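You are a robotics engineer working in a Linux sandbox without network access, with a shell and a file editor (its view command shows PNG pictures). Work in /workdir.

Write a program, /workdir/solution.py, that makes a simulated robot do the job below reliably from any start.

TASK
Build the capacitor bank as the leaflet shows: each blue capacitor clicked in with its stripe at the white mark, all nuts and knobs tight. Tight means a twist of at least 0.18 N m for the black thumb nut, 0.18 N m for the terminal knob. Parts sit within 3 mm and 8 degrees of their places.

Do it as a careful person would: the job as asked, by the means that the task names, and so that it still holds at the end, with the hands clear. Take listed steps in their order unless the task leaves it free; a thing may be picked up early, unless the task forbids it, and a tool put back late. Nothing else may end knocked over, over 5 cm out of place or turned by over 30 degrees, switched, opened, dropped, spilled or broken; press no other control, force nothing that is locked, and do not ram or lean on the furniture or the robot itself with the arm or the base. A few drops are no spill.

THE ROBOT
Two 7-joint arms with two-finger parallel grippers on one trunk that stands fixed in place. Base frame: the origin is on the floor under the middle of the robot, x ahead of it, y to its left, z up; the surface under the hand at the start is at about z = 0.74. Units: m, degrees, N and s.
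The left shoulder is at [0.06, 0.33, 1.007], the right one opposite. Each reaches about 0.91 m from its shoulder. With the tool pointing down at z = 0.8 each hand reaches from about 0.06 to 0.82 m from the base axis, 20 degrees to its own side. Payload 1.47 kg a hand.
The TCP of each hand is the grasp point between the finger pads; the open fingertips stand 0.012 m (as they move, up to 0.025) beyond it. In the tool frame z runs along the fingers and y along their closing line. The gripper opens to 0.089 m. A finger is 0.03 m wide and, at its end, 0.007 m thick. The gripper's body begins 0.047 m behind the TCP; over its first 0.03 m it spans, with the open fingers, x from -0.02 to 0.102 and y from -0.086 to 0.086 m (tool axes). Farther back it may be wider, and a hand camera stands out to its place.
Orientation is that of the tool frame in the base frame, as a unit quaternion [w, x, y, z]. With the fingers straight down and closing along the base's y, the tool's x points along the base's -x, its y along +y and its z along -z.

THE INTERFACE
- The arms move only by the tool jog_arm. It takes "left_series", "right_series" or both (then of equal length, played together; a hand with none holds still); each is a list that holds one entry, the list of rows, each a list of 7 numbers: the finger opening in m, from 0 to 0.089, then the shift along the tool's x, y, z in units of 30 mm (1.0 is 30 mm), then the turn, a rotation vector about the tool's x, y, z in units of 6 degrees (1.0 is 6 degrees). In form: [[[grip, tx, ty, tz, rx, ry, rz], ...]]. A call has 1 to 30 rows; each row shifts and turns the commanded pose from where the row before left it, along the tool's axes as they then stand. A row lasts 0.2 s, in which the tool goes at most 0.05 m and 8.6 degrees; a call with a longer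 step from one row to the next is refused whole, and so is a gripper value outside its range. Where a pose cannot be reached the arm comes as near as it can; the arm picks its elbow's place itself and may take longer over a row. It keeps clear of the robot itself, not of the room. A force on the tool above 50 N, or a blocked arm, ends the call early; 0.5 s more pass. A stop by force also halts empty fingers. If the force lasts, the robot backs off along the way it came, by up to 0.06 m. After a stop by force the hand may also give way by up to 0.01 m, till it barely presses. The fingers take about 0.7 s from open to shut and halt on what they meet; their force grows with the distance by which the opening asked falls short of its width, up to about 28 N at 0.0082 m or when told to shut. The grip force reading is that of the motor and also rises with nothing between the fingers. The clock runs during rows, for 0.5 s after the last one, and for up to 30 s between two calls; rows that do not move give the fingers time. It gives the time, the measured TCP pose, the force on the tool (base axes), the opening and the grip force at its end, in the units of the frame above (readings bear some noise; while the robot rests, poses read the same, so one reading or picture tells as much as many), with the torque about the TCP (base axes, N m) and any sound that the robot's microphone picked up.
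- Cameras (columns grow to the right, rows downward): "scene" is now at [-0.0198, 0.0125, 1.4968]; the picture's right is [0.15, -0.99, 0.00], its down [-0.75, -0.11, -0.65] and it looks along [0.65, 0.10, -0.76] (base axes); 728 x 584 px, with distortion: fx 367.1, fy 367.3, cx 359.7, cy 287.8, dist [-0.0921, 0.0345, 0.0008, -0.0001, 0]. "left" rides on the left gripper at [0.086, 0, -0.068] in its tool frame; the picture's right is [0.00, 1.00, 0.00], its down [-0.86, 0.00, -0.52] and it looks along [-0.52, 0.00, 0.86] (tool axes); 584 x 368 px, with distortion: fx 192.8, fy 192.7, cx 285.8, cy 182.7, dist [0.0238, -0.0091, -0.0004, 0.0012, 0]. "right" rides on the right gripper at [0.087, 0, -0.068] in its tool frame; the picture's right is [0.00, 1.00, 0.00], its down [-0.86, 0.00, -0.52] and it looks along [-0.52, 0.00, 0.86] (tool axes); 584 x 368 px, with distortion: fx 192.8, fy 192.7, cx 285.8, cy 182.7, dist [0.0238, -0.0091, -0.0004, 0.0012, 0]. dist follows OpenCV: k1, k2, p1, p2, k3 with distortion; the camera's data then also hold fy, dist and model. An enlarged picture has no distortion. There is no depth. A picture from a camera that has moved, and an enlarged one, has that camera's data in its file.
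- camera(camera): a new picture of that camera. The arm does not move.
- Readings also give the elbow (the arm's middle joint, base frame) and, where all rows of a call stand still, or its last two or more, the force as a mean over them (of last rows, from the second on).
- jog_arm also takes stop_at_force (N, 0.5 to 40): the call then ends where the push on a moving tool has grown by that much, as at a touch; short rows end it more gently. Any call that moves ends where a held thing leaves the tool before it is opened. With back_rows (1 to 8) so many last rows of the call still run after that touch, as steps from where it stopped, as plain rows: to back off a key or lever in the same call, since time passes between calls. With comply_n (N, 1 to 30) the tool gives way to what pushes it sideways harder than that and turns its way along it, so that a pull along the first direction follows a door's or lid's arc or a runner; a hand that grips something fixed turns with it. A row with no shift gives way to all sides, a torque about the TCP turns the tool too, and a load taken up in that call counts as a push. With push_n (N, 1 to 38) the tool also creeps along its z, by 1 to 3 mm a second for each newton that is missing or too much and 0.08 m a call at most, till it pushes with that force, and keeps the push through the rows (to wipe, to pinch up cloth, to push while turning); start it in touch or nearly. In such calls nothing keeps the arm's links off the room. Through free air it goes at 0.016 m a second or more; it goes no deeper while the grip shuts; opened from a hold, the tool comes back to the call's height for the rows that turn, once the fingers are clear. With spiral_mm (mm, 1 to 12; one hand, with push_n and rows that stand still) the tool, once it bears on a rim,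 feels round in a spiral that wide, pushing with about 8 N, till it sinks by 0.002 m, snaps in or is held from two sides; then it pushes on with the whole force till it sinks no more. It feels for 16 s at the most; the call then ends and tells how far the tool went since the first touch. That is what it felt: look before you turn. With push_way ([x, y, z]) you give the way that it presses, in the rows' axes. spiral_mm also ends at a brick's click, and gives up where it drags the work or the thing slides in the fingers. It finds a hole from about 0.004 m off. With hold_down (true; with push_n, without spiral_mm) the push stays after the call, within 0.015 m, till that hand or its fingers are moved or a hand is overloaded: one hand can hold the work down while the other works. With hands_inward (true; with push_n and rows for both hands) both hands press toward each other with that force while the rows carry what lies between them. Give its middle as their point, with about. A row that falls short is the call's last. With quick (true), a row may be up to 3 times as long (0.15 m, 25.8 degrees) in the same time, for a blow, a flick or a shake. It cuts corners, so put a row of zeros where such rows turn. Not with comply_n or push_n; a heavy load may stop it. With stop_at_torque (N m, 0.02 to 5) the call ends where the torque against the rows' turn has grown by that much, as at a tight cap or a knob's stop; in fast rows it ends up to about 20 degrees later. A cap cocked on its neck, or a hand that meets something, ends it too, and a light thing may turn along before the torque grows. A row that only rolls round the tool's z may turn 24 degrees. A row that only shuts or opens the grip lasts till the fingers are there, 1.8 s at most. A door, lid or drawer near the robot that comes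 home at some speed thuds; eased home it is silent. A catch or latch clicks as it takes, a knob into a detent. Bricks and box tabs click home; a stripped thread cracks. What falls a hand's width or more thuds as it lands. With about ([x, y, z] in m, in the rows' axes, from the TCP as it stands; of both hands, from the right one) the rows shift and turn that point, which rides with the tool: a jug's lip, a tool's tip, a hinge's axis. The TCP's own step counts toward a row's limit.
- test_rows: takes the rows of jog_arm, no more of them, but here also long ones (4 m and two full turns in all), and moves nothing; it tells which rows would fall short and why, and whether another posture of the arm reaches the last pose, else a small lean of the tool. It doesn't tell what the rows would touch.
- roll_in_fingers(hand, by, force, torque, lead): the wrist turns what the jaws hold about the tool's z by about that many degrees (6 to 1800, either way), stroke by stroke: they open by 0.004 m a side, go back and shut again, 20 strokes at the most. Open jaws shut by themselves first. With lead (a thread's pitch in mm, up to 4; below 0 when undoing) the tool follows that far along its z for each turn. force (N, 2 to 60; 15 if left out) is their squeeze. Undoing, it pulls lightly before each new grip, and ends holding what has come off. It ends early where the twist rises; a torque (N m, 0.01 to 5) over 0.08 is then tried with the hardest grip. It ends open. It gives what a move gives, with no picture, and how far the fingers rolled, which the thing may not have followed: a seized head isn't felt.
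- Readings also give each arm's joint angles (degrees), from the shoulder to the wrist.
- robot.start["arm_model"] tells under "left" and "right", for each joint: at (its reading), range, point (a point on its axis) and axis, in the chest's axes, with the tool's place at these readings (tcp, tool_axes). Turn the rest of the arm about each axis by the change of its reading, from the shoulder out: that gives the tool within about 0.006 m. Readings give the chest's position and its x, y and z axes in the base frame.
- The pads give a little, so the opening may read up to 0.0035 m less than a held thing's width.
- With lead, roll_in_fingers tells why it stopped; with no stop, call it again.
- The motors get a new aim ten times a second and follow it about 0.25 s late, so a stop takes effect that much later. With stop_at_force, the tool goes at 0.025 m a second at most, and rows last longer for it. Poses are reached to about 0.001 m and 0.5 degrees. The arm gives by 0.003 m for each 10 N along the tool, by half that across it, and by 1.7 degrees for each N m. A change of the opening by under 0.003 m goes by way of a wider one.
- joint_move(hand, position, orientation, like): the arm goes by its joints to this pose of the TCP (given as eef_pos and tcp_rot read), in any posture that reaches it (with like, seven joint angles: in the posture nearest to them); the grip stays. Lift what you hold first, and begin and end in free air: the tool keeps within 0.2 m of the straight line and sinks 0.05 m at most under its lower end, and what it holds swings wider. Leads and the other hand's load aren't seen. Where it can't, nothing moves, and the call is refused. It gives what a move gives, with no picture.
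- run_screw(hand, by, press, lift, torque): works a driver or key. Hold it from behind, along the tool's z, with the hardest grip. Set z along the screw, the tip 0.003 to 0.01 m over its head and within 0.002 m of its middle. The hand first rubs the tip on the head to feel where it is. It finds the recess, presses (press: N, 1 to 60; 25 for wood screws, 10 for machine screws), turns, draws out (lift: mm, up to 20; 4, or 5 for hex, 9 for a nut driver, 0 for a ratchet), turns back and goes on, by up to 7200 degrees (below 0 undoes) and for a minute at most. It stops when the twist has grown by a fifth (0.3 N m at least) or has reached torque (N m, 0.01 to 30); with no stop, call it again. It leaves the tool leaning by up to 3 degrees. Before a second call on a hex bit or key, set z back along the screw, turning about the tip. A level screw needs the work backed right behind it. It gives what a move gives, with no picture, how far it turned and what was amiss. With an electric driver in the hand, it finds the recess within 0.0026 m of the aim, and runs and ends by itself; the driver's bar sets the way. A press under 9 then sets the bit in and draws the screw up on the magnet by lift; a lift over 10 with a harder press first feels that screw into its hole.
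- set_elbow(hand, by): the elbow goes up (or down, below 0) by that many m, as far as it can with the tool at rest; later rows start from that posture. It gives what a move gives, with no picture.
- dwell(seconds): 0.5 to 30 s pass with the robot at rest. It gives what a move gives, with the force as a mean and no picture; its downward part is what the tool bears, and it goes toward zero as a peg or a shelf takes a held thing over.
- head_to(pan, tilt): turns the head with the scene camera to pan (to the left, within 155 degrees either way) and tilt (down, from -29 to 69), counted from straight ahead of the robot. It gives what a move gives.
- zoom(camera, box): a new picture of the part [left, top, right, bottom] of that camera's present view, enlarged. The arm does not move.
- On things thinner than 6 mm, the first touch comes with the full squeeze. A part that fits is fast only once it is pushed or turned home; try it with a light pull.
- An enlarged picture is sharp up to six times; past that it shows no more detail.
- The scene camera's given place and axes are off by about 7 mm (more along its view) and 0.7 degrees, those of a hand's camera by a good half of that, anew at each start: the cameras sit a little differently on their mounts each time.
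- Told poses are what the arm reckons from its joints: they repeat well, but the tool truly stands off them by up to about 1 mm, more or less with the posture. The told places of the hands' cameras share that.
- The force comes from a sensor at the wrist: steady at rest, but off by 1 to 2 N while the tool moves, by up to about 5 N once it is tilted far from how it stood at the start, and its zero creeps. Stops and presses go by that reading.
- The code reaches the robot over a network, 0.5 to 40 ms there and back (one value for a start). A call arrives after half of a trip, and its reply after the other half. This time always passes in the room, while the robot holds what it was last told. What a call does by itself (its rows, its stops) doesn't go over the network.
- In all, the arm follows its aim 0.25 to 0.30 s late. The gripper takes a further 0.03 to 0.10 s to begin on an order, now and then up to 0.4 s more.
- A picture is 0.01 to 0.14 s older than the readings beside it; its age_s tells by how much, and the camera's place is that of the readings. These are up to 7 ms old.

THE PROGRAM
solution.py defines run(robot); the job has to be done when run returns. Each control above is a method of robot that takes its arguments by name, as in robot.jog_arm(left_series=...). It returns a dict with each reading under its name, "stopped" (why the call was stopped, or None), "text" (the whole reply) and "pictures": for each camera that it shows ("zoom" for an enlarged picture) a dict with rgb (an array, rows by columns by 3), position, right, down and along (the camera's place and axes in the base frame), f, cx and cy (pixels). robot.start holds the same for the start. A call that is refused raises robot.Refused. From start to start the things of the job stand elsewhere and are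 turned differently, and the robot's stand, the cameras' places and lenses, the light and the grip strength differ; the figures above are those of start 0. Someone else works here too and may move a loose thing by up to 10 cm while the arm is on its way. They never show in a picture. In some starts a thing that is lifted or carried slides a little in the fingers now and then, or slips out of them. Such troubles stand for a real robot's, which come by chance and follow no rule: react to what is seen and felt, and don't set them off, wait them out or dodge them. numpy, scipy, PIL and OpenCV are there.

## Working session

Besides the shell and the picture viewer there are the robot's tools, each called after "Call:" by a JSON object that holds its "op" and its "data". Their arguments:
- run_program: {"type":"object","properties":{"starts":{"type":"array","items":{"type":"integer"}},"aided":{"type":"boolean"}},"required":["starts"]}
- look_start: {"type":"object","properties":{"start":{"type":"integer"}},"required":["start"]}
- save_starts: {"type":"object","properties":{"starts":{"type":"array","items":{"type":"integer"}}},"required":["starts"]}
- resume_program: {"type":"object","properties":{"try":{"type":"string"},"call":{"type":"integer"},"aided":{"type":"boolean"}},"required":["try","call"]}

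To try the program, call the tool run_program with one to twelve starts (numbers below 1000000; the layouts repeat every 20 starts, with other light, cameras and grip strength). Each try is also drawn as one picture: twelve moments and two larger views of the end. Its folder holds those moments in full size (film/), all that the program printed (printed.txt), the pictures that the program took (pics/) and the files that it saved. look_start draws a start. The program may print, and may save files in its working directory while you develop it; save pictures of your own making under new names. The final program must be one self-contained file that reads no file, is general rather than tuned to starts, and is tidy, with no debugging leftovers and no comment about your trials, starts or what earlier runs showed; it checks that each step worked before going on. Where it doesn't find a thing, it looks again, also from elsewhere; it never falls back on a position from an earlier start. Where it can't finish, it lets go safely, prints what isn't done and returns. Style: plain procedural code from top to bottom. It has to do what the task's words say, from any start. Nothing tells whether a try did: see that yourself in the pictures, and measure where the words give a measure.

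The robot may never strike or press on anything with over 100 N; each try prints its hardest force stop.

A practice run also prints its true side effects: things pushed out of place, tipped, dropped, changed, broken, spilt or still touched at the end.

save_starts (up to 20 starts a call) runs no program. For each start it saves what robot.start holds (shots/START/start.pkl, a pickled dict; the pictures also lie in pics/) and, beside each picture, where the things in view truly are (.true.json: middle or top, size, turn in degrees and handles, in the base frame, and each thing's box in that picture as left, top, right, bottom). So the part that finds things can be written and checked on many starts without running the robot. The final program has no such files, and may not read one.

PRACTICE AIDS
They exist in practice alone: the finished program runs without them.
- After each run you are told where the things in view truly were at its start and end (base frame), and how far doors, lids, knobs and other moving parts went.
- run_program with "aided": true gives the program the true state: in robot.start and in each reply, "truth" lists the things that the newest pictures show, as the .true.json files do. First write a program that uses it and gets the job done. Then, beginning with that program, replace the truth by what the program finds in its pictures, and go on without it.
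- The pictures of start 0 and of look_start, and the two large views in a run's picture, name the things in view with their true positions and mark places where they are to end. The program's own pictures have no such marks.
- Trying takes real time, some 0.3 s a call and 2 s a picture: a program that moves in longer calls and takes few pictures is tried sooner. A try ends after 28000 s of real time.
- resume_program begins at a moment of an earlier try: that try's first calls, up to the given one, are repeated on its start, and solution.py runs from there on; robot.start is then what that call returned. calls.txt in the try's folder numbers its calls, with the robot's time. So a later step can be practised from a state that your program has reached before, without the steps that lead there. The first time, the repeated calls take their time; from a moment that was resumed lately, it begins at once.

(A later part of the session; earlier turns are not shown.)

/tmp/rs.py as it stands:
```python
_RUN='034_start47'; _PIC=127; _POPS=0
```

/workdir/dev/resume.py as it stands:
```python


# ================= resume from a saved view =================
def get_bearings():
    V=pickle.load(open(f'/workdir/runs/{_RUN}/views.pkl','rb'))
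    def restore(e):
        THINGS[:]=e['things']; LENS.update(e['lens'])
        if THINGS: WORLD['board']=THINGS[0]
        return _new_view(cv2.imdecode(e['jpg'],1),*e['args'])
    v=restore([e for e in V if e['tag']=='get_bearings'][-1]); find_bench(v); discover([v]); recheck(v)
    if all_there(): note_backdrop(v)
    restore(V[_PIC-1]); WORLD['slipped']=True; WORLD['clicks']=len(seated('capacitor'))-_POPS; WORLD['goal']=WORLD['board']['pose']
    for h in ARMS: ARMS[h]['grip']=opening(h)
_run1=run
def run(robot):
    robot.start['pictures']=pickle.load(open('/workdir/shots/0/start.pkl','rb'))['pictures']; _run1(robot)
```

```bash
cd /workdir/dev; sed -n 361,700p src/e_work.py
```

```text
            THINGS.append(thing)
            for place in places[:3]:
                if arm_agrees(hand, [raised(pick, 60), pick, raised(place, 60), place]):
                    take(hand, thing, grip, width, spare)
                    return set_down(hand, place)
            tried += 1
            if tried > 25:
                break
    nudge(thing)
    give_up(thing)
    raise Setback(f"no grip frees the {thing['kind']}")


def underside(hand):
    return (told(hand) @ ARMS[hand]["held"]["grasp"])[2, 3]


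def clicked():
    return WORLD["heard"] == "snap"


def is_in(hand):
    kind = ARMS[hand]["held"]["kind"]
    return clicked() if kind == "capacitor" else underside(hand) < FITTING[kind]["rest"] + FITTING[kind]["slack"]


def put_in(hand, rest):
    """Carries the held part to its rest on the board and lowers it there. It stays in the fingers."""
    arm, held = ARMS[hand], ARMS[hand]["held"]
    kind, fitting = held["kind"], FITTING[held["kind"]]
    travel(hand, WORLD["board"]["pose"] @ rest @ inv(held["grasp"]))
    least_slide = 1 if kind in THREADED else 2
    for attempt in range(4):
        WORLD["heard"] = None
        if not measure_held(hand, least_slide * (attempt != 2)):
            glide(hand, [arm["aim"]])
            raise Setback(f"the {kind} sits badly in the fingers")
        if not sight_board(look(hand)):
            raise Setback("the board is not where it was")
        goal = WORLD["board"]["pose"] @ rest @ inv(held["grasp"])
        if lean_of(goal) < 168 or norm((goal - arm["aim"])[:2, 3]) > 15:
            raise Setback(f"the {kind} or the board has shifted too far")
        entry = raised(goal, fitting["entry"] - fitting["rest"] + 3)
        if arm["aim"][2, 3] > entry[2, 3] + 25:
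            glide(hand, [raised(goal, arm["aim"][2, 3] - goal[2, 3])])
        lower(hand, home_in(hand, entry) @ goal, fitting["force"])
        if not is_in(hand):
            measure_held(hand, least_slide)
        if attempt and not is_in(hand):
            glide(hand, [arm["aim"]] * 3, push_n=max(fitting["force"], 8), spiral_mm=3)
        if is_in(hand):
            return
        glide(hand, [raised(arm["aim"], fitting["entry"] + 8 - underside(hand))])
    raise Setback(f"the {kind} does not go in")


def measure_seated(hand, thing):
    """The part's step from its seat, as the hand's camera sees it now, or None if it isn't there."""
    kind, expected = thing["kind"], WORLD["board"]["pose"] @ thing["seat"]
    view = look(hand, np.vstack([placed(raised(expected, lift), CORNERS[kind]) for lift in (0, 6)]))
    heights = height_map([other for other in things_but(thing) if corners_of(other)[:, 2].min() > expected[2, 3]])
    doubt = (1, 1, 3, 1, 1, 0.01) if kind in ROUND else (1.5, 1.5, 2, 2, 2, 2)
    at, share, _ = max((fit_edges(kind, raised(expected, lift), [view], heights, doubt, windows=(3, 2, 1, 0.6, 0.6))
                        for lift in (0, 3, 6)), key=lambda fit: fit[1])
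    if kind == "capacitor":
        turned, contrast = turned_to_stripe(view, at)
        at = turned_to_cross(view, turned if contrast > 0.15 and not seated("strap") else at)
    return step_of(inv(expected) @ at) if share > 0.35 else None


def check_seated(hand, thing, heading=None):
    """Looks at a part on the board and returns its step from its seat. One that isn't there has to be looked for."""
    for turn in (0, 90, -90):
        go_and_face(hand, middle_of(thing), (heading_of(ARMS[hand]["aim"]) if heading is None else heading) + turn, 175)
        step = measure_seated(hand, thing) if sight_board(look(hand)) else None
        if step is not None and norm(step[:2]) < 2.5 and step[2] < 3 + 6 * (thing["kind"] in THREADED) and norm(step[3:]) < 6:
            return step
    forget(thing)
    WORLD["lost at"], WORLD["slipped"] = middle_of(thing), True
    raise Setback(f"the {thing['kind']} does not sit right")


def screw_down(hand, thing):
    """Rolls the nut or knob between the fingers down its stud until it is tight."""
    arm, kind = ARMS[hand], thing["kind"]
    for _ in range(5):
        stopped = call("roll_in_fingers", hand=hand, by=1800, lead=1, torque=TORQUE)["stopped"]
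        arm["aim"], arm["exact"], arm["grip"] = told(hand), False, opening(hand)
        step = None if "twist" in str(stopped) else measure_seated(hand, thing)
        if step is None:
            break
        home_in(hand, pose(*(thing["pose"] @ motion(step))[:3, 3]) @ fitting_grip(kind, heading_of(arm["aim"]), "seated tips"))
    rise(hand)
    thing["done"] = check_seated(hand, thing)[2] < 3 and bool(stopped)


def best_grip_at(at, grips, width, others):
    """The hand and the grip, of these, that suit best for work on a seated part."""
    heights = height_map(others, 1)
    options = [(abs(wrist_of(hand, at @ grip)[1]) + 50 * ARMS[hand]["parked"] + 200 * (not untried(at @ grip)), hand, grip)
               for hand in ARMS for grip in grips if reachable(hand, at @ grip, 50) and headroom(at @ grip, hand_points(width, 4), heights) > 0]
    if not options:
        raise Setback("no hand gets to a part on the board")
    return min(options, key=lambda option: option[0])[1:]


def go_back_to(thing):
    """Checks a seated part that is in doubt. Screws a nut or knob on till it is tight."""
    kind = thing["kind"]
    if kind not in THREADED:
        check_seated(nearest_hand(middle_of(thing)), thing)
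        thing["done"] = True
        return
    grips = [fitting_grip(kind, heading, "seated tips") for heading in range(0, 360, 20)]
    hand, grip = best_grip_at(pose(*thing["pose"][:3, 3]), grips, FITTING[kind]["width"] + 10, things_but(thing))
    step = check_seated(hand, thing, heading_of(grip))
    reach_for(hand, thing, pose(*(thing["pose"] @ motion(step))[:3, 3]) @ grip, FITTING[kind]["width"], 10)
    screw_down(hand, thing)


def popped():
    """How many capacitors have popped out, by the sounds, and not clicked in again."""
    return max(len(seated("capacitor")) - WORLD["clicks"], 0)


def press_home():
    """Presses on one capacitor after the other with the shut fingers, beside the strap's place, till none is loose."""
    for force, thing in itertools.product((17, 30), seated("capacitor")[::-1]):
        outward = 4 * np.sign(thing["seat"][1, 3] - 27)
        grips = [pose(y=outward) @ fitting_grip("capacitor", spin, "seated tips") for spin in (0, 180, 10, -10, 170, -170)]
        with contextlib.suppress(Setback):
            if popped() and any(other is thing for other in THINGS):
                hand, grip = best_grip_at(thing["pose"], grips, 0, things_but(thing))
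                check_seated(hand, thing, heading_of(thing["pose"] @ grip))
                travel(hand, raised(thing["pose"] @ grip, 6), 0)
                WORLD["heard"] = None
                lower(hand, thing["pose"] @ grip, force)
                rise(hand)


def fit_part(thing, plan, seat):
    """Takes a measured part, puts it in, and checks that it sits."""
    (hand, grip, rest), kind = plan, thing["kind"]
    take(hand, thing, grip, FITTING[kind]["width"], 14 if on_mat(thing) else 8)
    put_in(hand, rest)
    thing = let_go(hand, None if kind in THREADED else 8)
    thing["seat"] = raised(rest, seat[2, 3] - rest[2, 3])
    set_board(WORLD["board"]["pose"])
    if kind in THREADED:
        return screw_down(hand, thing)
    rise(hand)
    check_seated(hand, thing)
    thing["done"] = True


# ---------------------------------------------------------------- bringing the board within reach

def open_steps():
    taken = [(thing["kind"], thing["seat"][:3, 3]) for thing in THINGS if thing.get("done")]
    return [(kind, seat) for kind, seat in STEPS if not any(kind == other and norm(seat[:3, 3] - at) < 1 for other, at in taken)]


def in_the_way(start, goal):
    """The loose parts that the board would meet on sliding from start to goal."""
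    rim = corners(SOLIDS["board"][0])
    swept = cv2.convexHull(np.vstack([placed(start, rim), placed(goal, rim)])[:, :2].astype(np.float32))
    if norm((goal - start)[:2, 3]) < 1:
        return []
    return [thing for thing in loose() if any(cv2.pointPolygonTest(swept, (float(x), float(y)), True) > -7
                                              for x, y, _ in placed(thing["pose"], SKIN[thing["kind"]][::4, :3]))]


def board_goal(spare):
    """The place for the board from which every open step can be done, for the least extra work."""
    now = WORLD["board"]["pose"]
    shifts = sorted(itertools.product(range(-180, 41, 10), range(-140, 141, 10)), key=norm)
    goals = np.array([pose(*shift) for shift in shifts]) @ now
    costs = norm(shifts, axis=1) + 2 * np.maximum(norm(shifts, axis=1) - 45, 0) + 20 * np.any(shifts, axis=1)
    leaflet = height_map([thing for thing in THINGS if thing["kind"] == "leaflet"], 8)
    sweep = np.array([[135 * np.cos(a), 135 * np.sin(a), -47] for a in np.arange(0, 6.28, 0.15)])
    for kind, seat in open_steps():
        grips, rests, _ = fitting_options(kind, seat)
        count = 12 if kind in THREADED else 4 if kind != "capacitor" else 2
        places = goals[:, None] @ (rests @ grips)[:count]
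        takers = {hand: reachable(hand, places, 50, spare).any(1) for hand in ARMS}
        direct = [takers[hand] for hand in ARMS for thing in loose(kind)
                  if norm(middle_of(thing)[:2] - SHOULDER[hand][:2]) < 685 or hand == nearest_hand(middle_of(thing))]
        costs += np.where(np.any(list(takers.values()), axis=0), 70 * ~np.any(direct, axis=0), np.inf)
        if kind in THREADED:
            costs[headroom(goals @ seat @ fitting_grip(kind, 0, "seated tips"), sweep, leaflet) < 0] = np.inf
    rims = placed(goals, corners(SOLIDS["board"][0])[:4])
    costs[height_at(leaflet, rims).any(1) & np.any(shifts, axis=1)] = np.inf
    best = np.inf, now
    for k in np.argsort(costs):
        if costs[k] < best[0] and min(map(room_to_edge, rims[k])) > 15:
            best = min(best, (costs[k] + 70 * len(in_the_way(now, goals[k])), goals[k]), key=lambda option: option[0])
    return best[1]


def slide_board(goal):
    """Slides the board over the mat by an empty cup and its mark."""
    now, filled = WORLD["board"]["pose"], [tuple(thing["seat"][:2, 3]) for thing in THINGS if "seat" in thing]
    grips = [tool_pose((x, y - 2.3, 16 + tip_reach(47.6)), spin) for x, y in CUPS if (x, y) not in filled for spin in (0, 180)]
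    heights = height_map(things_but(WORLD["board"]), 2)
    options = [(3 * abs(grip[0, 3]) + abs(grip[1, 3]) + 0.1 * abs(wrist_of(hand, now @ grip)[1]), hand, grip)
               for hand in ARMS for grip in grips if reachable(hand, np.array([now, goal]) @ grip, 80).all()
               and headroom(np.array([now, goal]) @ grip, hand_points(58, 4), heights).min() > 0]
    if not options:
        raise Setback("the board is out of reach")
    _, hand, grip = min(options, key=lambda option: option[0])
    travel(hand, now @ grip, 58)
    if not sight_board(look(hand)):
        raise Setback("the board is not where it was")
    pick = WORLD["board"]["pose"] @ grip
    offset = home_in(hand, raised(pick, 12))
    if not glide(hand, [offset @ pick], stop_at_force=5):
        glide(hand, [ARMS[hand]["aim"]], 0)
        if abs(opening(hand) - 47) < 4:
            glide(hand, [offset @ goal @ grip], stop_at_force=18)
            set_board(told(hand) @ inv(grip))
    glide(hand, [ARMS[hand]["aim"]], 56)
    rise(hand)
    if not sight_board(look(hand)):
        raise Setback("the board is not where it was slid")


def place_board():
    """Slides the board to where the hands can work on it, if it isn't there; parts in its way are moved first."""
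    if np.allclose(board_goal(2), WORLD["board"]["pose"]):
        WORLD["goal"] = WORLD["board"]["pose"]
        return
    goal = WORLD["goal"] = board_goal(10)
    for _ in range(8):
        now = WORLD["board"]["pose"]
        blocking = in_the_way(now, goal)
        if not blocking:
            return slide_board(goal)
        if inspect(nearest_hand(middle_of(blocking[0])), blocking[0]) and any(thing is blocking[0] for thing in in_the_way(now, goal)):
            seat = next(seat for kind, seat in open_steps() if kind == blocking[0]["kind"])
            shift(blocking[0], seat, [{"kind": "board", "pose": at} for at in (goal, (now + goal) / 2)])
        if not all_there():
            raise Setback("a part has moved")
    raise Setback("the board's way is not free")


# ---------------------------------------------------------------- the job

def next_step():
    """The first open step. The cups are filled from the far side, so that nothing is carried over the capacitors."""
    steps = open_steps()
    if steps[0][0] != "capacitor" or not loose("capacitor"):
        return steps[0]
    source = inv(WORLD["board"]["pose"]) @ np.r_[np.median([middle_of(thing) for thing in loose("capacitor")], axis=0), 1]
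    return max((step for step in steps if step[0] == "capacitor"), key=lambda step: norm(step[1][:, 3] - source))


def strays():
    return [thing for thing in loose() if over_board(middle_of(thing))]


def work_on(kind, seat):
    """Does one piece of work towards a step: clears the board, sees to a doubtful part, or finds, moves or puts in the step's own."""
    doubtful = [thing for thing in THINGS if "seat" in thing and not thing.get("done")]
    if doubtful and not strays():
        return go_back_to(doubtful[0])
    if not strays() and not loose(kind):
        return search_bench(True)
    choice = sorted(strays() or loose(kind), key=lambda thing: norm(middle_of(thing) - (WORLD["board"]["pose"] @ seat)[:3, 3]))
    thing = next((thing for thing in choice if not strays() and direct_plan(thing, seat)), choice[0])
    if thing["kind"] != kind:
        seat = next(seat for other, seat in open_steps() if other == thing["kind"])
    plan = direct_plan(thing, seat)
    hand, heading = (plan[0], heading_of(thing["pose"] @ plan[1])) if plan else (nearest_hand(middle_of(thing)), None)
    if not inspect(hand, thing, heading) or not all_there() and not WORLD["searched"]:
        return
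    plan = direct_plan(thing, seat) if thing["kind"] == kind and not doubtful and len(strays()) < 2 else None
    if plan:
        fit_part(thing, plan, seat)
    else:
        shift(thing, seat)


def free_hands():
    for hand, arm in ARMS.items():
        if arm["held"]:
            put_back(hand)
        rise(hand)


def build():
    rounds, left, stay_loose = 0, len(STEPS), 0
    while open_steps() or popped() > stay_loose:
        rounds, left = (0 if len(open_steps()) < left else rounds + 1), min(left, len(open_steps()))
        if rounds > 20:
            return
        if rounds % 10 == 0:
            FAILED_PICKS.clear()
        WORLD["whim"] = 15 * max(rounds - 2, 0)
        try:
            free_hands()
            WORLD["heard"] = None
            if rounds % 5 == 4:
                survey()
            if not all_there() and not WORLD["searched"]:
                search_bench(False)
            WORLD["searched"] = not all_there()
            if WORLD.get("goal") is None or norm((WORLD["goal"] - WORLD["board"]["pose"])[:2, 3]) > 8:
                place_board()
            if popped() > stay_loose and not strays():
                press_home()
                stay_loose = popped()
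            else:
                work_on(*next_step())
        except (Setback, WORLD["robot"].Refused) as setback:
            print(f"Setback: {setback}")
            WORLD["searched"] = False


def run(robot):
    WORLD.update(robot=robot, readings=dict(robot.start))
    for name, picture in robot.start["pictures"].items():
        LENS[name] = {"fix": np.eye(4), "f": picture["f"], "centre": np.array([picture["cx"], picture["cy"]]),
                      "size": np.array(picture["rgb"].shape[1::-1])}
    for hand, arm in ARMS.items():
        arm["aim"] = told(hand)
        LENS[hand]["mount"] = inv(told(hand)) @ camera_of(robot.start["pictures"][hand])
    for _ in range(3):
        try:
            get_bearings()
        except (Setback, robot.Refused) as setback:
            print(f"Setback: {setback}")
        else:
            build()
            break
    with contextlib.suppress(Setback, robot.Refused):
        free_hands()
        for hand in ARMS:
            park(hand)
    undone = [kind for kind, _ in open_steps()] + ["capacitor (popped out)"] * popped()
    print("Not done: " + ", ".join(undone) if undone else "The capacitor bank is built.")
```

```bash
cd /workdir/dev; cat src/d_look.py
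```

```text
# ---------------------------------------------------------------- looking

LENS = {}


def camera_of(picture):
    axes = np.column_stack([picture[axis] for axis in ("right", "down", "along")])
    return frame(axes, np.array(picture["position"]) * 1000 - BENCH)


def hand_view(hand):
    lens = LENS[hand]
    return {"pose": told(hand) @ lens["mount"] @ lens["fix"], "f": lens["f"], "centre": lens["centre"]}


def look(hand, points=None, margin=8):
    """A view from a hand's camera, enlarged about these points if any are given."""
    size, held = LENS[hand]["size"], ARMS[hand]["held"]
    middle, half = size / 2, size / 2
    if points is not None:
        pixels, depth = project(hand_view(hand), points)
        half = size * np.clip(((np.ptp(pixels, axis=0) / 2 + margin * LENS[hand]["f"] / depth.min()) / size).max(), 0.1, 0.5)
        middle = np.clip((pixels.min(0) + pixels.max(0)) / 2, half, size - half)
    picture = call("zoom", camera=hand, box=[int(value) for value in (*(middle - half), *(middle + half))])["pictures"]["zoom"]
    cover = [placed(told(hand), corners(solid)) for solid in hand_solids(opening(hand))[3:]]
    cover.append(placed(told(hand), corners(block(-22, 25, -86, 86, -62, -47, "black"))))
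    if held:
        cover += hulls_of([{"kind": held["kind"], "pose": told(hand) @ held["grasp"]}])
    return new_view(picture["rgb"], camera_of(picture) @ LENS[hand]["fix"], picture["f"], (picture["cx"], picture["cy"]), cover)


def scene_view():
    for hand in ARMS:
        park(hand)
    width, height = LENS["scene"]["size"]
    boxes = [[int(left * width), int(0.2 * height), int((left + 0.51) * width), int(0.71 * height)] for left in (0, 0.49)]
    tiles = [call("zoom", camera="scene", box=box)["pictures"]["zoom"] for box in boxes]
    rgb, focal, centre = mosaic(tiles)
    return new_view(rgb, camera_of(tiles[0]) @ LENS["scene"]["fix"], focal, centre)


def nearest_hand(point):
    return min(ARMS, key=lambda hand: norm(point[:2] - SHOULDER[hand][:2]) + 120 * ARMS[hand]["parked"])


def bearing(hand, point):
    return direction(point - SHOULDER[hand])


def go_and_face(hand, point, heading=None, distance=195):
    """Takes the hand to where its camera sees the point from that far, as near that heading as it can."""
    heading = heading_of(ARMS[hand]["aim"]) if heading is None else heading
    options = []
    for turn, tilt, off_axis in itertools.product(range(-180, 180, 20), (0, 20, 40, -20), (25, 5, -8)):
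        sight = distance * np.array([-np.sin(np.radians(off_axis)), 0, np.cos(np.radians(off_axis))])
        tool = tool_pose(point, heading + turn, tilt) @ pose(*-(LENS[hand]["mount"][:3, 3] + sight))
        options.append((abs(turn) + 1.2 * abs(tilt) + 25 - off_axis, raised(tool, max(0, OVER_ALL + 20 - tool[2, 3]))))
    heights = height_map(THINGS, 20)
    for _, tool in sorted(options, key=lambda option: option[0]):
        if reachable(hand, tool, 10) and headroom(tool, hand_points(89, 12), heights) > 12:
            return travel(hand, tool)
    raise Setback(f"the {hand} camera can't get to see that place")


def set_board(at):
    WORLD["board"]["pose"] = pose(*at[:2, 3], 0, direction(at[:2, 0]))
    for thing in THINGS:
        if "seat" in thing:
            thing["pose"] = WORLD["board"]["pose"] @ thing["seat"]


def board_seeds():
    return [pose(x, y) @ WORLD["board"]["pose"] for x, y in itertools.product(range(-100, 101, 50), repeat=2)]


def sight_board(view, search=True):
    """Measures the board anew, and tells whether this view showed it."""
    board = WORLD["board"]
    at, share, doubt = max((fit_edges("board", board["pose"], [view], height_map(THINGS), (4, 4, 0.7, 0.1, 0.1, 1.5), windows=windows)
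                            for windows in ((2, 1, 0.6, 0.5), (5, 4, 3, 2, 1.4, 1, 0.6, 0.5))), key=lambda fit: fit[1])
    if share < 0.4 and search:
        proofs, before = [evidence(view, "board", loose())], board["pose"]
        set_board(search_pose("board", board_seeds(), proofs, (25, 25, 0, 0, 0, 8), rounds=18)[0])
        if sight_board(view, False):
            return True
        set_board(before)
    if share < 0.4 or doubt[:2].max() > 1:
        return False
    set_board(at)
    return True


def calibrate():
    """Finds how the hand cameras sit on their mounts, from views of the board all round."""
    board, sightings = WORLD["board"], []
    for hand in ARMS:
        for turn, aside in ((-135, 95), (-45, -95), (45, 95), (135, -95)):
            heading = bearing(hand, board["pose"][:3, 3]) + turn
            go_and_face(hand, placed(pose(*board["pose"][:2, 3], 20, heading), [(0, aside, 0)])[0], heading, 235)
            view = look(hand)
            rough, _ = search_pose("board", [board["pose"]] * 4, [evidence(view, "board", [])], (15, 15, 0, 0, 0, 3))
            heights = height_map([{"kind": "board", "pose": rough}])
            at, share, _ = fit_edges("board", rough, [view], heights, (5, 5, 8, 1, 1, 2), windows=(5, 3, 2, 1, 0.6, 0.5))
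            if share > 0.45:
                sightings.append((hand, view, at))
                set_board(at)
    if any(sum(seen == hand for seen, _, _ in sightings) < 2 for hand in ARMS):
        raise Setback("a hand camera did not find the board")
    marks = EDGES["board"][::12, :3]

    def misses(values):
        fixes = dict(zip(ARMS, motion(values[3:].reshape(2, 6))))
        truly = placed(pose(values[0], values[1], 0, values[2]), marks)
        out = [(project(dict(view, pose=view["pose"] @ fixes[hand]), truly)[0] - project(view, placed(at, marks))[0]).ravel()
               for hand, view, at in sightings]
        return np.concatenate(out + [values[3:] / np.tile([5, 5, 5, 0.5, 0.5, 0.5], 2)])

    first = np.r_[board["pose"][:2, 3], direction(board["pose"][:2, 0]), np.zeros(12)]
    solved = least_squares(misses, first, loss="soft_l1")
    if np.percentile(abs(solved.fun), 90) > 1.5:
        raise Setback("the views of the board do not agree")
    set_board(pose(solved.x[0], solved.x[1], 0, solved.x[2]))
    for hand, fix in zip(ARMS, motion(solved.x[3:].reshape(2, 6))):
        LENS[hand]["fix"] = LENS[hand]["fix"] @ fix


def get_bearings():
    """Finds everything on the bench and sets the cameras right by the board."""
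    for pan, tilt in ((0, 52), (0, 42), (20, 52), (-20, 52)):
        call("head_to", pan=pan, tilt=tilt)
        view = scene_view()
        if find_bench(view):
            break
    else:
        raise Setback("the board is not in sight")
    seen, _, _ = fit_edges("board", WORLD["board"]["pose"], [view], height_map(THINGS), (5, 5, 8, 0.6, 0.6, 2), windows=(5, 3, 2, 2))
    calibrate()
    measured = WORLD["board"]["pose"]
    correction = inv(view["pose"]) @ measured @ inv(seen) @ view["pose"]
    if norm(correction[:3, 3]) < 40:
        LENS["scene"]["fix"] = LENS["scene"]["fix"] @ correction
    view = scene_view()
    find_bench(view)
    if norm((WORLD["board"]["pose"] - measured)[:2, 3]) < 10:
        set_board(measured)
    discover([view])
    recheck(view)
    if all_there():
        note_backdrop(view)


def survey():
    """Looks over the whole bench for what has moved or is missing."""
    view, board = scene_view(), WORLD["board"]
    at, share = search_pose("board", board_seeds(), [evidence(view, "board", loose())], (25, 25, 0, 0, 0, 10), rounds=18)
    if share > 0.3 and norm((at - board["pose"])[:2, 3]) > 12:
        set_board(at)
    recheck(view)
    discover([view])


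def all_there():
    return not any(missing(kind) for kind in STOCK)


def look_round(point, turns):
    """Looks for missing parts about this point, from one side after the other."""
    hand, views = nearest_hand(point), []
    for turn in sorted(turns, key=lambda turn: abs(turn - wrap(heading_of(ARMS[hand]["aim"]) - bearing(hand, point)))):
        if not all_there() and room_to_edge(point) > -30:
            with contextlib.suppress(Setback):
                go_and_face(hand, point, bearing(hand, point) + turn, 215)
                views.append(look(hand))
                sight_board(views[-1], over_board(point, 60))
                recheck(views[-1], 280)
                discover(views, 280)


def search_bench(thorough):
    """Looks for missing parts: where one was lost, from the head, then all round the board and over the bench."""
    if "lost at" in WORLD:
        point = np.r_[WORLD.pop("lost at")[:2], 20]
        look_round(point, (-120, 0, 120) if over_board(point, 60) else (0,))
    if not all_there():
        survey()
    for point in placed(WORLD["board"]["pose"], [(-70, 0, 20), (70, 0, 20)]):
        look_round(point, (-135, -45, 45, 135))
    if thorough:
        for y, x in itertools.product(range(-500, 501, 200), (350, 550, 750)):
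            look_round(np.array([x, y, 0.0]), (0,))


def measure_upright(hand, thing, view):
    """Measures a part that should stand upright on the mat, and tells whether it does."""
    kind, others = thing["kind"], things_but(thing)
    proofs = [evidence(view, kind, others)]
    at, share = search_pose(kind, [thing["pose"]] * 3, proofs, (3, 3, 0, 0, 0, 60 if kind == "capacitor" else 4))
    if share < 0.5 or (kind in THREADED and search_pose(kind, [turned_about(kind, at, 180, 0)], proofs, (2, 2, 0, 0, 0, 0))[1] > share):
        return False
    at, share, _ = fit_edges(kind, at, [view], height_map(others), (3, 3, 0.01, 0.01, 0.01, 0.01 if kind in ROUND else 3),
                             windows=(2 + SIZE[kind] / 20, 3, 2, 1, 0.6, 0.6))
    thing["pose"] = pose(*at[:2, 3], 0, direction(at[:2, 0]))
    return share > 0.35 and (kind != "capacitor" or read_stripe(hand, thing, view))


def read_stripe(hand, thing, view):
    """Finds a capacitor's turn by the white sector on its top, from other sides too if the top glares."""
    for turn in (None, 0, 110, -110):
        if turn is not None:
            go_and_face(hand, middle_of(thing), bearing(hand, middle_of(thing)) + turn)
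            view = look(hand, corners_of(thing))
        at = fit_edges("capacitor", thing["pose"], [view], height_map(things_but(thing)), (1, 1, 0.01, 0.01, 0.01, 0.01))[0]
        at, contrast = turned_to_stripe(view, at)
        if contrast > 0.15:
            thing["pose"] = turned_to_cross(view, at)
            return True
    return False


def measure_anyhow(hand, thing, view):
    """Measures a part that may lie in any way and on anything, from three sides. Tells whether it is there."""
    kind, others, views = thing["kind"], things_but(thing), [view]
    for turn in (110, -110):
        point, axis = middle_of(thing), thing["pose"][:3, 2]
        start = wrap(direction(views[0]["pose"][:2, 3] - point[:2]) - bearing(hand, point))
        endwise = kind == "capacitor" and abs(axis[2]) < 0.5 and not over_board(point)
        go_and_face(hand, point, direction(turn * axis) + 15 if endwise else bearing(hand, point) + np.clip(wrap(start + turn), -150, 150))
        views.append(look(hand, corners_of(thing), 30))
        proofs = [evidence(view, kind, others) for view in views]
        at, _ = search_pose(kind, [thing["pose"]] * 4 + seeds_at(kind, point, False), proofs, (8, 8, 12, 15, 15, 15), False, 20)
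        thing["pose"] = turned_about(kind, at, 180 * (at[:3, 2] @ axis < 0), 0)
    at, share = max((search_pose(kind, [turned_about(kind, at, flip, yaw) for yaw in range(0, 360, 45)], proofs, (2, 2, 2, 6, 6, 8), False, 18)
                     for flip in (0, 180)), key=lambda fit: agreement(kind, fit[0][None], proofs)[0])
    if placed(at, CORNERS[kind])[:, 2].min() < 2.5:
        at, share = search_pose(kind, [at], proofs, (1, 1, 0, 3, 3, 3))
    if kind == "strap" and lean_of(at) > 90:
        at = turned_about(kind, at, 180, 0)
    if lean_of(at) < 15:
        fine, fitting, _ = fit_edges(kind, at, views, height_map(others), (2, 2, 2, 4, 4, 0.01 if kind in ROUND else 3))
        at = fine if fitting > 0.3 else at
    thing["pose"] = pose(*at[:2, 3], 0, direction(at[:2, 0])) if at[2, 3] < 2.5 and lean_of(at) < 4 else at
    if kind == "capacitor" and lean_of(at) < 15 and share > 0.3:
        read_stripe(hand, thing, views[-1])
    return share > 0.3


def inspect(hand, thing, heading=None):
    """Goes over a loose part and measures it. Tells whether it is still there."""
    go_and_face(hand, middle_of(thing), heading)
    view = look(hand)
    sight_board(view, False)
    if recheck(view, 280):
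        discover([view], 280)
    if any(other is thing for other in THINGS):
        view = look(hand, corners_of(thing), 20)
        if lean_of(thing["pose"]) < 10 and on_mat(thing) and measure_upright(hand, thing, view) or measure_anyhow(hand, thing, view):
            if thing["kind"] == "snubber" and lean_of(thing["pose"]) < 10:
                thing["pose"] = turned_to_label(view, thing["pose"])
            return True
        give_up(thing)
    return False


def measure_held(hand, least_slide):
    """Measures how the held part sits in the fingers, and tells whether it could. A smaller slide than the least counts as none."""
    held, tool = ARMS[hand]["held"], told(hand)
    kind, at = held["kind"], told(hand) @ held["grasp"]
    view = look(hand, np.vstack([placed(raised(at, slide), CORNERS[kind]) for slide in (0, -12)]), 3)
    view["open"][:] = 1
    doubt = np.array([1.5, 1, 3, 0.2, 1.5, 0.01 if kind in ROUND else 1.5])
    flat, best = np.zeros(GRID_SHAPE, np.int16), (None, 0, None)
    for pitch, slide in itertools.product((0, 5, -5), (0, 3, 6, 9, 12, 15, 18, -3, -6)):
        start = tool @ motion([0, 0, slide, 0, pitch, 0]) @ held["grasp"]
        best = max(best, fit_edges(kind, start, [view], flat, doubt, tool[:3, :3], (2, 1, 0.6, 0.6)), key=lambda fit: fit[1])
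        if best[1] > 0.75 or (slide == -6 and best[1] > 0.5):
            break
    if best[1] < 0.35:
        return False
    found, middle = best[0], placed(best[0], [MIDDLE[kind]])[0]
    slide, ray = (middle - placed(at, [MIDDLE[kind]])[0]) @ tool[:3, 2], middle - view["pose"][:3, 3]
    if abs(slide) < least_slide:
        found = pose(*-ray * slide / (ray @ tool[:3, 2])) @ found
    held["grasp"] = inv(tool) @ (turned_to_cross(view, found) if kind == "capacitor" else found)
    return True
```

```bash
cd /workdir/dev; cat off.py | head -90; cat harness.py | head -120; cat inject.py; cat rs.sh; grep -n "" /workdir/runs/040_start74*/calls.txt | awk '$0 ~ / 86[0-9]\.| 87[0-9]\./' | cut -c1-250
```

```text
import sys,pickle,glob,cv2,numpy as np,time,types
sys.path.insert(0,'/workdir/dev')
from mont import mont
np.set_printoptions(precision=2,suppress=True,linewidth=200)
src=''.join(open(f).read() for f in sorted(glob.glob('/workdir/dev/src/*.py')))
open('/workdir/dev/main.py','w').write(src)
import main as M
from main import *
def cam_of(pic): return frame(np.column_stack([pic['right'],pic['down'],pic['along']]),np.array(pic['position'])*1e3-BENCH)
def view_of(pic,cover=()): return new_view(pic['rgb'],cam_of(pic),pic['f'],(pic['cx'],pic['cy']),cover)
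PAL=np.array([(0,0,255),(255,0,0),(255,140,0),(255,255,0),(200,170,60),(120,0,160),(255,255,255),(0,0,0),(0,160,0),(0,90,90),(0,0,0)],float)
def classes(v):
    f=v['fits'][:-1].copy(); f[4]*=0.9; f[7]=0
    return np.clip(PAL[f.argmax(0)]*f.max(0)[...,None],0,255).astype(np.uint8)
def gainpic(p,m): 
    g=p['gain'][MATERIALS.index(m)]; return np.clip(np.dstack([-g,g,0*g])*255,0,255).astype(np.uint8)
def draw(v,things,im=None,col=(255,0,255)):
    im=np.clip(v['rgb'],0,255).astype(np.uint8).copy() if im is None else im
    for h in hulls_of(things):
        p,d=project(v,h)
        if d.min()>8: cv2.polylines(im,[cv2.convexHull((p*16).round().astype(np.int32))],True,col,1,cv2.LINE_AA,4)
    return im
def draw_edges(v,kind,at,im=None,heights=None):
    im=np.clip(v['rgb'],0,255).astype(np.uint8).copy() if im is None else im
    E=EDGES[kind]; P=placed(at,E[:,:3]); O=E[:,3:6]@at[:3,:3].T
    ok=(((v['pose'][:3,3]-P)*O).sum(1)*E[:,9]>=0)&in_sight(v,P,height_map([]) if heights is None else heights)
    for u in project(v,P[ok])[0]: cv2.circle(im,(int(u[0]*16),int(u[1]*16)),20,(255,0,255),-1,cv2.LINE_AA,4)
    if ok.any():
        p,t,a=find_edges(v,E[ok],at,0.5); u,d=project(v,placed(at,p))
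        for q,m,z in zip(u,((t-u)*a).sum(1),d):
            if abs(m)<2*max(.15*v['f']/z,.45): cv2.circle(im,(int(q[0]*16),int(q[1]*16)),20,(0,255,0),-1,cv2.LINE_AA,4)
    return im
def show(T): return f"({T[0,3]:.1f},{T[1,3]:.1f},{T[2,3]:.1f}) yaw {direction(T[:2,0]):.1f} lean {lean_of(T):.1f}"
def log(r): return pickle.load(open(glob.glob(f'/workdir/runs/{r}/log.pkl')[0],'rb'))
def views(r): return pickle.load(open(sorted(glob.glob(f'/workdir/runs/{r}*/views.pkl'),key=len)[0],'rb'))
def restore(e):
    THINGS[:]=pickle.loads(pickle.dumps(e['things'])); LENS.update(e['lens'])
    for h in ARMS: ARMS[h]=pickle.loads(pickle.dumps(e['arms'][h]))
    if THINGS: WORLD['board']=THINGS[0]; WORLD['outline']=e['outline']; WORLD['goal']=THINGS[0]['pose']
    return new_view(cv2.imdecode(e['jpg'],1),*e['args'])
FITS=[]
def verbose():
    f,s,ag=M.fit_edges,M.search_pose,M.agreement
    def g(k,st,vs,*a,**kw):
        r=f(k,st,vs,*a,**kw); print('  fit',k,show(st),'->',show(r[0]),f'{r[1]:.2f}'); FITS.append((k,r[0],vs,a[0],r[1])); return r
    def h(k,st,ps,*a,**kw):
        r=s(k,st,ps,*a,**kw); print('  search',k,show(r[0]),f'{r[1]:.2f}',ag(k,r[0][None],ps)[0]*1e3); return r
    M.fit_edges,M.search_pose=g,h
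def replay(V,i):
    """restores picture i (1-based); look() then returns the following pictures in turn"""
    v=restore(V[i-1]); st={'i':i-1}
    def look(*a):
        e=V[st['i']]; st['e']=e; st['i']+=1; return new_view(cv2.imdecode(e['jpg'],1),*e['args'])
    st['e']=V[i-1]; M.look=look; M.told=lambda h:st['e']['told'][h]; M.go_and_face=lambda *a,**k:None
    return v
def central(v,kind=None): return min([t for t in THINGS if t['kind'] in STOCK and kind in (None,t['kind'])],key=lambda t:norm(project(v,[middle_of(t)])[0][0]-(292,184)))
def fitpics(): return [draw_edges(v,k,at,None,h) for k,at,vs,h,s in FITS for v in vs]

WORLD.update(slipped=False,whim=0,heard=None,clicks=0,readings={h+'_joint angles':[0]*7 for h in ARMS})


# ================= development harness =================
import pickle, sys, traceback, copy, time as _time
_PICS=[]; _F=None; _G=globals(); _STAT={'drops':0}
def _t(): return WORLD['readings'].get('time_s')
def _p(T): return f"({T[0,3]:.1f},{T[1,3]:.1f},{T[2,3]:.1f}|{direction(T[:2,0]):.1f},{lean_of(T):.1f})"
def _log(s):
    _F.write(f"{_t():7.1f} #{len(_PICS):3d} {s}\n"); _F.flush()
def _fmt(a):
    if isinstance(a,np.ndarray): return _p(a) if a.shape==(4,4) else str(np.round(a,2).tolist()) if a.size<8 else '..'
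    if isinstance(a,dict): return a['kind']+_p(a['pose']) if 'kind' in a and 'pose' in a else 'view' if 'rgb' in a else '{}'
    if isinstance(a,(tuple,list)): return '['+','.join(map(_fmt,a[:5]))+']'
    if isinstance(a,float): return f"{a:.2f}"
    return str(a)
_NAME={'board':'link board','strap':'hold-down strap','red bar':'sleeved bus bar','blue bar':'sleeved bus bar','snubber':'snubber capacitor','capacitor':'link capacitor','nut':'black thumb nut','red knob':'terminal knob','blue knob':'terminal knob'}
def _truth(kind,at):
    m=placed(at,[MIDDLE[kind]])[0]; c=[t for t in WORLD['readings'].get('truth',[]) if t['name']==_NAME[kind]]
    if not c: return ''
    t=min(c,key=lambda t:norm(np.array(t['centre'])*1e3-BENCH-m)); d=m-(np.array(t['centre'])*1e3-BENCH)
    return f" TRUTH d={np.round(d,1).tolist()} dyaw={wrap(direction(at[:2,0])-t['yaw']):.1f} tilt={t['tilt']}"
def _trace(name,after=None,before=False):
    f=_G[name]
    def g(*a,**k):
        if before: _log(f"> {name} {' '.join(map(_fmt,a))}")
        c=_time.process_time(); r=f(*a,**k)
        _log(f"{name} {'' if before else ' '.join(map(_fmt,a))} -> {_fmt(r)} {after(r,*a) if after else ''} [{_time.process_time()-c:.1f}]")
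        return r
    _G[name]=g
_new_view=new_view
def new_view(rgb,camera,focal,centre,cover=()):
    _PICS.append(dict(jpg=cv2.imencode('.jpg',np.ascontiguousarray(rgb),[1,96,cv2.IMWRITE_JPEG_SAMPLING_FACTOR,cv2.IMWRITE_JPEG_SAMPLING_FACTOR_444])[1],args=(camera,focal,centre,cover),things=copy.deepcopy(THINGS),arms=copy.deepcopy(ARMS),told={h:told(h) for h in ARMS},outline=WORLD.get('outline'),lens=copy.deepcopy(LENS),tag=sys._getframe(2).f_code.co_name,t=_t(),truth=WORLD['readings'].get('truth')))
    return _new_view(rgb,camera,focal,centre,cover)
_call=call
def call(control,**a):
    _DRIFT=abs(elbow_drift(a['hand'])).max() if 'hand' in a else 0
    try: r=_call(control,**a)
    except WORLD['robot'].Refused as e:
        _log(f"   REFUSED {control} {str(e)[:200]}"); raise
    h=a.get('hand') or ('left' if 'left_series' in a else 'right')
    heard=[l for l in r['text'].splitlines() if l.startswith('heard')]
    opt={k:v for k,v in a.items() if k in('stop_at_force','push_n','spiral_mm','by')}
    if control in('jog_arm','roll_in_fingers') and (opt or r['stopped'] or heard):
        ex={k:v for k,v in r.items() if not k.startswith(('left','right','chest','head','time','text','pict','truth','stopped'))}
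        _log(f"   {control} {opt} at {_p(told(h))} F={r[h+'_force']} w={opening(h):.1f} {(r['stopped'] or '').replace('the force on the tool changed by as much as was asked','touch')[:90].split('; the comm')[0]} {ex}")
    elif control=='joint_move' and _DRIFT>15: _log(f"   joint_move {h} drift {_DRIFT:.0f} -> {abs(elbow_drift(h)).max():.0f} {r[h+'_joint angles']}")
    elif heard: _log(f"   {control} {heard}")
    for l in r['text'].splitlines():
        if 'out of reach' in l: _log('   '+l[:200]+str(r[h+'_joint angles']))
    if control=='test_rows' and any('fall short' in k for k in r): _log('   test_rows '+r['text'][:300].replace('\n',' '))
    return r
_fit=fit_edges
def fit_edges(kind,*a,**k):
    r=_fit(kind,*a,**k); _STAT['fit']=f"share {r[1]:.2f} doubt {np.round(r[2],2).tolist()}"
    _STAT['best']=max(_STAT.get('best',0),r[1]); return r
def _best(): return f"best {_STAT.pop('best',0):.2f}"
_sp=search_pose
def search_pose(*a,**k):
    r=_sp(*a,**k); _STAT['share']=f"colour {r[1]:.2f}"; return r
_setback=Setback.__init__
def _sb(self,m):
    Exception.__init__(self,m); _log('SETBACK '+m)
    k=len(open_steps()); _STAT['sb',k]=_STAT.get(('sb',k),0)+1
    if _STAT['sb',k]>_LIMIT: raise KeyboardInterrupt
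_LIMIT=9
Setback.__init__=_sb
_trace('calibrate',lambda r:str({h:np.round(step_of(LENS[h]['fix']),2).tolist() for h in ARMS})+_p(WORLD['board']['pose'])+_truth('board',WORLD['board']['pose']))
_trace('get_bearings',lambda r:str(np.round(step_of(LENS['scene']['fix']),2).tolist())+''.join('\n      '+_fmt(t)+(_truth(t['kind'],t['pose']) if t['kind']!='leaflet' else '') for t in THINGS))
_trace('sight_board',lambda r,*a:_p(WORLD['board']['pose'])+_STAT['fit']+_best()[:0])
_trace('inspect',lambda r,h,t,*a:_truth(t['kind'],t['pose'])+' '+_STAT['fit']+_best()[:0])
_trace('measure_anyhow',lambda r,h,t,*a:_STAT.get('share','')); _trace('go_back_to',before=True); _trace('nudge',before=True); _trace('press_home',lambda r:str(popped()),True)
_trace('measure_held',lambda r,h,*a:str(np.round(step_of(inv(ARMS[h]['held']['grasp'])@np.diag([1,-1,-1,1.])),1).tolist())+_best()+_truth(ARMS[h]['held']['kind'],told(h)@ARMS[h]['held']['grasp']))
_trace('measure_seated',lambda r,*a:_best())
_trace('board_goal'); _trace('slide_board',before=True); _trace('survey',lambda r:str({k:missing(k) for k in STOCK if missing(k)}))
_trace('search_bench',lambda r,*a:str({k:missing(k) for k in STOCK if missing(k)}),True)
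_trace('take',lambda r,h,*a:f"w={opening(h):.1f}"); _trace('set_down',before=True); _trace('shift',before=True); _trace('put_in',lambda r,h,*a:f"under {underside(h):.1f}"); _trace('work_on',before=True); _trace('arm_agrees')
_home=home_in
def home_in(h,g):
    r=_home(h,g); _log(f"   home_in off {np.round(r[:2,3],2).tolist()} miss {np.round((g-told(h))[:3,3],2).tolist()}"); return r
_disc=discover
def discover(*a):
    n=len(THINGS); c=_time.process_time(); _disc(*a); _log(f'discover {len(a[0])} '+' '.join(_fmt(t)+_truth(t['kind'],t['pose']) for t in THINGS[n:n+3])+f" [{_time.process_time()-c:.1f}]")
_rech=recheck
def recheck(*a):
    b=list(THINGS); r=_rech(*a)
    if r: _log('recheck lost '+' '.join(_fmt(t) for t in b if not any(t is o for o in THINGS)))
    return r
_work=work_on
def work_on(*a):
    k=len(open_steps()); _STAT['w',k]=_STAT.get(('w',k),0)+1
    if _STAT['w',k]>_LIMIT+3: raise KeyboardInterrupt
    return _work(*a)
_run=run
def run(robot):
    global _F
    _F=open('log.txt','w'); WORLD['readings']=dict(robot.start)
    try: _run(robot)
    except KeyboardInterrupt: print('given up')
    except BaseException: traceback.print_exc(file=sys.stdout)
    finally:
        _log('END'); print('sim',_t(),'pics',len(_PICS)); pickle.dump(_PICS,open('views.pkl','wb'))


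# ================= drop injection =================
_RNG=None; _IN={}
_P={'capacitor':0.25,'strap':0.5,'nut':0.55,'red bar':0.5,'blue bar':0.5,'snubber':0.5,'red knob':0.55,'blue knob':0.55}
_take0=take
def take(hand,thing,*a):
    global _RNG
    if _RNG is None: _RNG=np.random.default_rng(int(abs(WORLD['robot'].start['left_eef_pos'][0])*1e4)+_SEED)
    _take0(hand,thing,*a); _IN.clear(); k=('drops',len(open_steps()))
    if _RNG.random()<_P[thing['kind']]*(0.4 if _STAT.get(k) else 1): _IN[hand]=int(_RNG.integers(2,22))
_call1=call
def call(control,**a):
    h='left' if 'left_series' in a else 'right'
    if control!='jog_arm' or h not in _IN or not ARMS[h]['held']: return _call1(control,**a)
    rows=a[h+'_series'][0]; k=_IN[h]
    if k>=len(rows) or len(a)>1:
        _IN[h]=max(0,k-len(rows)); return _call1(control,**a)
    del _IN[h]; w=min(0.089,(ARMS[h]['held']['width']+8)/1000); s=('drops',len(open_steps())); _STAT[s]=1
    rows=rows[:k]+[[w,*r[1:]] for r in rows[k:k+2]]
    _call1(control,**{h+'_series':[rows]}); ARMS[h]['grip']=w*1000
    _log(f"INJECTED DROP {ARMS[h]['held']['kind']} at {_p(told(h))} over board {over_board(told(h)[:3,3])}")
    return dict(WORLD['readings'],stopped='the held thing left the tool')
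_SEED=1
#!/bin/bash
# rs.sh RUN PIC [inject.py]: builds a resuming solution; prints the call number
cd /workdir/dev; r=$(basename /workdir/runs/$1*); echo "_RUN='$r'; _PIC=$2; _POPS=${POPS:-0}" > /tmp/rs.py; ./mk.sh harness.py $3 resume.py /tmp/rs.py
t=$(python3 -c "import pickle;print(pickle.load(open('/workdir/runs/$r/views.pkl','rb'))[$2-1]['t'])"); echo $r time $t; grep " $t s" /workdir/runs/$r/calls.txt
410:410 863.1 s jog_arm
411:411 863.2 s zoom
412:412 863.3 s zoom
413:413 864.6 s jog_arm
414:414 865.5 s jog_arm
415:415 867.9 s jog_arm
416:416 868.8 s jog_arm
417:417 875.4 s jog_arm
418:418 876.2 s jog_arm
419:419 877.4 s jog_arm
420:420 878.7 s joint_move
421:421 879.7 s joint_move
422:422 879.8 s zoom
```

```bash
cd /workdir/dev; cat src/b_see.py | sed -n 1,140p
```

```text
# ---------------------------------------------------------------- pictures

def new_view(rgb, camera, focal, centre, cover=()):
    """A picture with maps of how well it fits each material; cover lists the point sets whose hulls hide the bench."""
    smooth = cv2.GaussianBlur(rgb.astype(np.float32), (0, 0), 0.7)
    view = {"rgb": smooth, "pose": camera, "f": focal, "centre": np.array(centre, float)}
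    view["open"] = 1 - painted(view, cover, 1.5)
    clipped = ramp(smooth, 245, 255) * ramp(smooth.min(2, keepdims=True), 245, 225)
    red, green, blue = cv2.split(smooth + 8 + 40 * clipped)
    r, b, light = np.log(red / green), np.log(blue / green), np.maximum(np.maximum(red, green), blue)
    grey = ramp(r, -0.36, -0.24) * ramp(r, 0.2, 0.1) * ramp(b, -0.24, -0.14) * ramp(b, 0.3, 0.2)
    teal = ramp(r, -0.3, -0.42) * ramp(b, 0.2, 0.1)
    dim = light / np.average(light, weights=teal + 1e-3)
    dark = np.maximum(ramp(dim, 0.62, 0.48) * ramp(r, -0.66, -0.5), ramp(dim, 0.36, 0.26)) * ramp(abs(b), 0.3, 0.2) * ramp(r, 0.3, 0.15)
    shares = {
        "blue": ramp(b, 0.15, 0.3),
        "red": ramp(r, 0.35, 0.6) * ramp(b, -0.4, -0.25),
        "copper": ramp(r, -0.05, 0.1) * ramp(b, -0.1, -0.25),
        "yellow": ramp(r, -0.35, -0.2) * ramp(r, 0.35, 0.2) * ramp(b, -0.14, -0.24),
        "black": dark,
        "grey": grey * ramp(dim, 0.35, 0.48) * ramp(dim, 1.15, 0.95),
        "white": grey * ramp(dim, 0.8, 1.0),
        "green": teal * (1 - dark) * ramp(b, -0.24, -0.34),
        "teal": teal * (1 - dark) * ramp(b, -0.34, -0.24),
    }
    view["fits"] = np.array([np.max([fit * shares[colour] for colour, fit in looks.items()], axis=0) for looks in LOOKS.values()])
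    return view


def ramp(values, zero, one):
    return np.clip((values - zero) / (one - zero), 0, 1)


def project(view, points):
    local = placed(inv(view["pose"]), points)
    depth = np.maximum(local[..., 2], 1)
    return view["f"] * local[..., :2] / depth[..., None] + view["centre"], depth


def in_picture(view, pixels, margin=0):
    height, width = view["rgb"].shape[:2]
    return ((pixels >= margin) & (pixels <= (width - 1 - margin, height - 1 - margin))).all(-1)


def sample(image, pixels):
    pixels = pixels.astype(np.float32)
    return cv2.remap(image, pixels[..., 0], pixels[..., 1], cv2.INTER_LINEAR, borderMode=cv2.BORDER_REPLICATE)


def point_at(view, pixel, height):
    ray = view["pose"][:3, :3] @ np.r_[(np.asarray(pixel) - view["centre"]) / view["f"], 1]
    return view["pose"][:3, 3] + ray * (height - view["pose"][2, 3]) / min(ray[2], -0.05)


def painted(view, hulls, margin):
    """A mask of the pixels that these point sets, grown by the margin, cover."""
    mask = np.zeros(view["rgb"].shape[:2], np.uint8)
    for points in hulls:
        pixels, depth = project(view, points)
        if depth.min() > 8:
            hull = cv2.convexHull(pixels.round().astype(np.int32))
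            cv2.fillConvexPoly(mask, hull, 1)
            cv2.polylines(mask, [hull], True, 1, 1 + round(2 * margin * view["f"] / depth.mean()))
    return mask.astype(np.float32)


def hulls_of(things):
    return [placed(thing["pose"], corners(solid)) for thing in things for solid in SOLIDS[thing["kind"]]]


def bench_to_picture(view):
    (cx, cy), focal = view["centre"], view["f"]
    return np.array([[focal, 0, cx], [0, focal, cy], [0, 0, 1]]) @ inv(view["pose"])[:3, [0, 1, 3]]


def render(view, things):
    """For each pixel, the material that these things on the bench would show there, and one over its depth."""
    (height, width), (backdrop, to_backdrop) = view["rgb"].shape[:2], WORLD["backdrop"]
    materials = cv2.warpPerspective(backdrop, bench_to_picture(view) @ inv(to_backdrop), (width, height),
                                    flags=cv2.INTER_NEAREST, borderValue=MATERIALS.index("mat"))
    nearness = np.zeros((height, width), np.float32)
    xs, ys = ((np.arange(size, dtype=np.float32) - centre) / view["f"] for size, centre in zip((width, height), view["centre"].tolist()))
    for thing in things:
        camera = inv(thing["pose"]) @ view["pose"]
        for solid in SOLIDS[thing["kind"]]:
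            pixels, _ = project(view, placed(thing["pose"], corners(solid)))
            (x0, y0), (x1, y1) = np.clip([pixels.min(0), pixels.max(0) + 2], 0, (width, height)).astype(int)
            normals, offsets = faces(solid)
            gaps = offsets - normals @ camera[:3, 3] + 1e-6
            if x0 < x1 and y0 < y1 and gaps.min() < 0:
                slopes = (normals @ camera[:3, :3] / gaps[:, None]).astype(np.float32)[:, :, None, None]
                planes = slopes[:, 0] * xs[x0:x1] + (slopes[:, 1] * ys[y0:y1, None] + slopes[:, 2])
                entry = planes[gaps < 0].min(0)
                hit = (entry > planes[gaps > 0].max(0)) & (entry > nearness[y0:y1, x0:x1])
                nearness[y0:y1, x0:x1][hit], materials[y0:y1, x0:x1][hit] = entry[hit], MATERIALS.index(solid[3])
    return materials, nearness


GRID_LOW, GRID_SHAPE = np.array([-100, -1100]), (2200, 1400)


def height_map(things, margin=0):
    """The top of these things, grown by the margin, over each square mm of the bench. The thin studs are always grown."""
    heights = np.zeros(GRID_SHAPE, np.int16)
    for points in sorted(hulls_of(things), key=lambda points: points[:, 2].max()):
        hull = cv2.convexHull((points[:, :2] - GRID_LOW).round().astype(np.int32))
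        cv2.fillConvexPoly(heights, hull, round(points[:, 2].max()))
        grown = max(margin, 3 * (np.ptp(hull, axis=0).max() < 8))
        if grown:
            cv2.polylines(heights, [hull], True, round(points[:, 2].max()), 2 * grown)
    return heights


def height_at(heights, points):
    cells = np.clip((points[..., :2] - GRID_LOW).round().astype(int), 0, np.array(GRID_SHAPE[::-1]) - 1)
    return heights[cells[..., 1], cells[..., 0]]


def in_sight(view, points, heights):
    """Which points are in the picture with nothing before them. Low things like the cups don't count."""
    pixels, _ = project(view, points)
    rays = view["pose"][:3, 3] - points
    path = points[:, None] + (rays / norm(rays, axis=1)[:, None])[:, None] * np.arange(3, 90, 2)[:, None]
    blocked = (height_at(heights, path) > np.maximum(path[..., 2], 25)).any(1)
    return in_picture(view, pixels, 4) & ~blocked & (sample(view["open"], pixels[None])[0] > 0.9)


# ---------------------------------------------------------------- finding things by their colours

def evidence(view, kind, others):
    """What a view says for a thing of this kind, besides the others.

    For each of its materials, "gain" is how much better that fits a pixel than what the others would show
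    there, and "scope" how much better it could fit at best.
    """
    materials, nearness = render(view, others)
    scale = view["f"] / max(view["pose"][2, 3], 100)
    slack = np.ones((2 * round(0.6 * scale + 0.5) + 1,) * 2, np.uint8)
```

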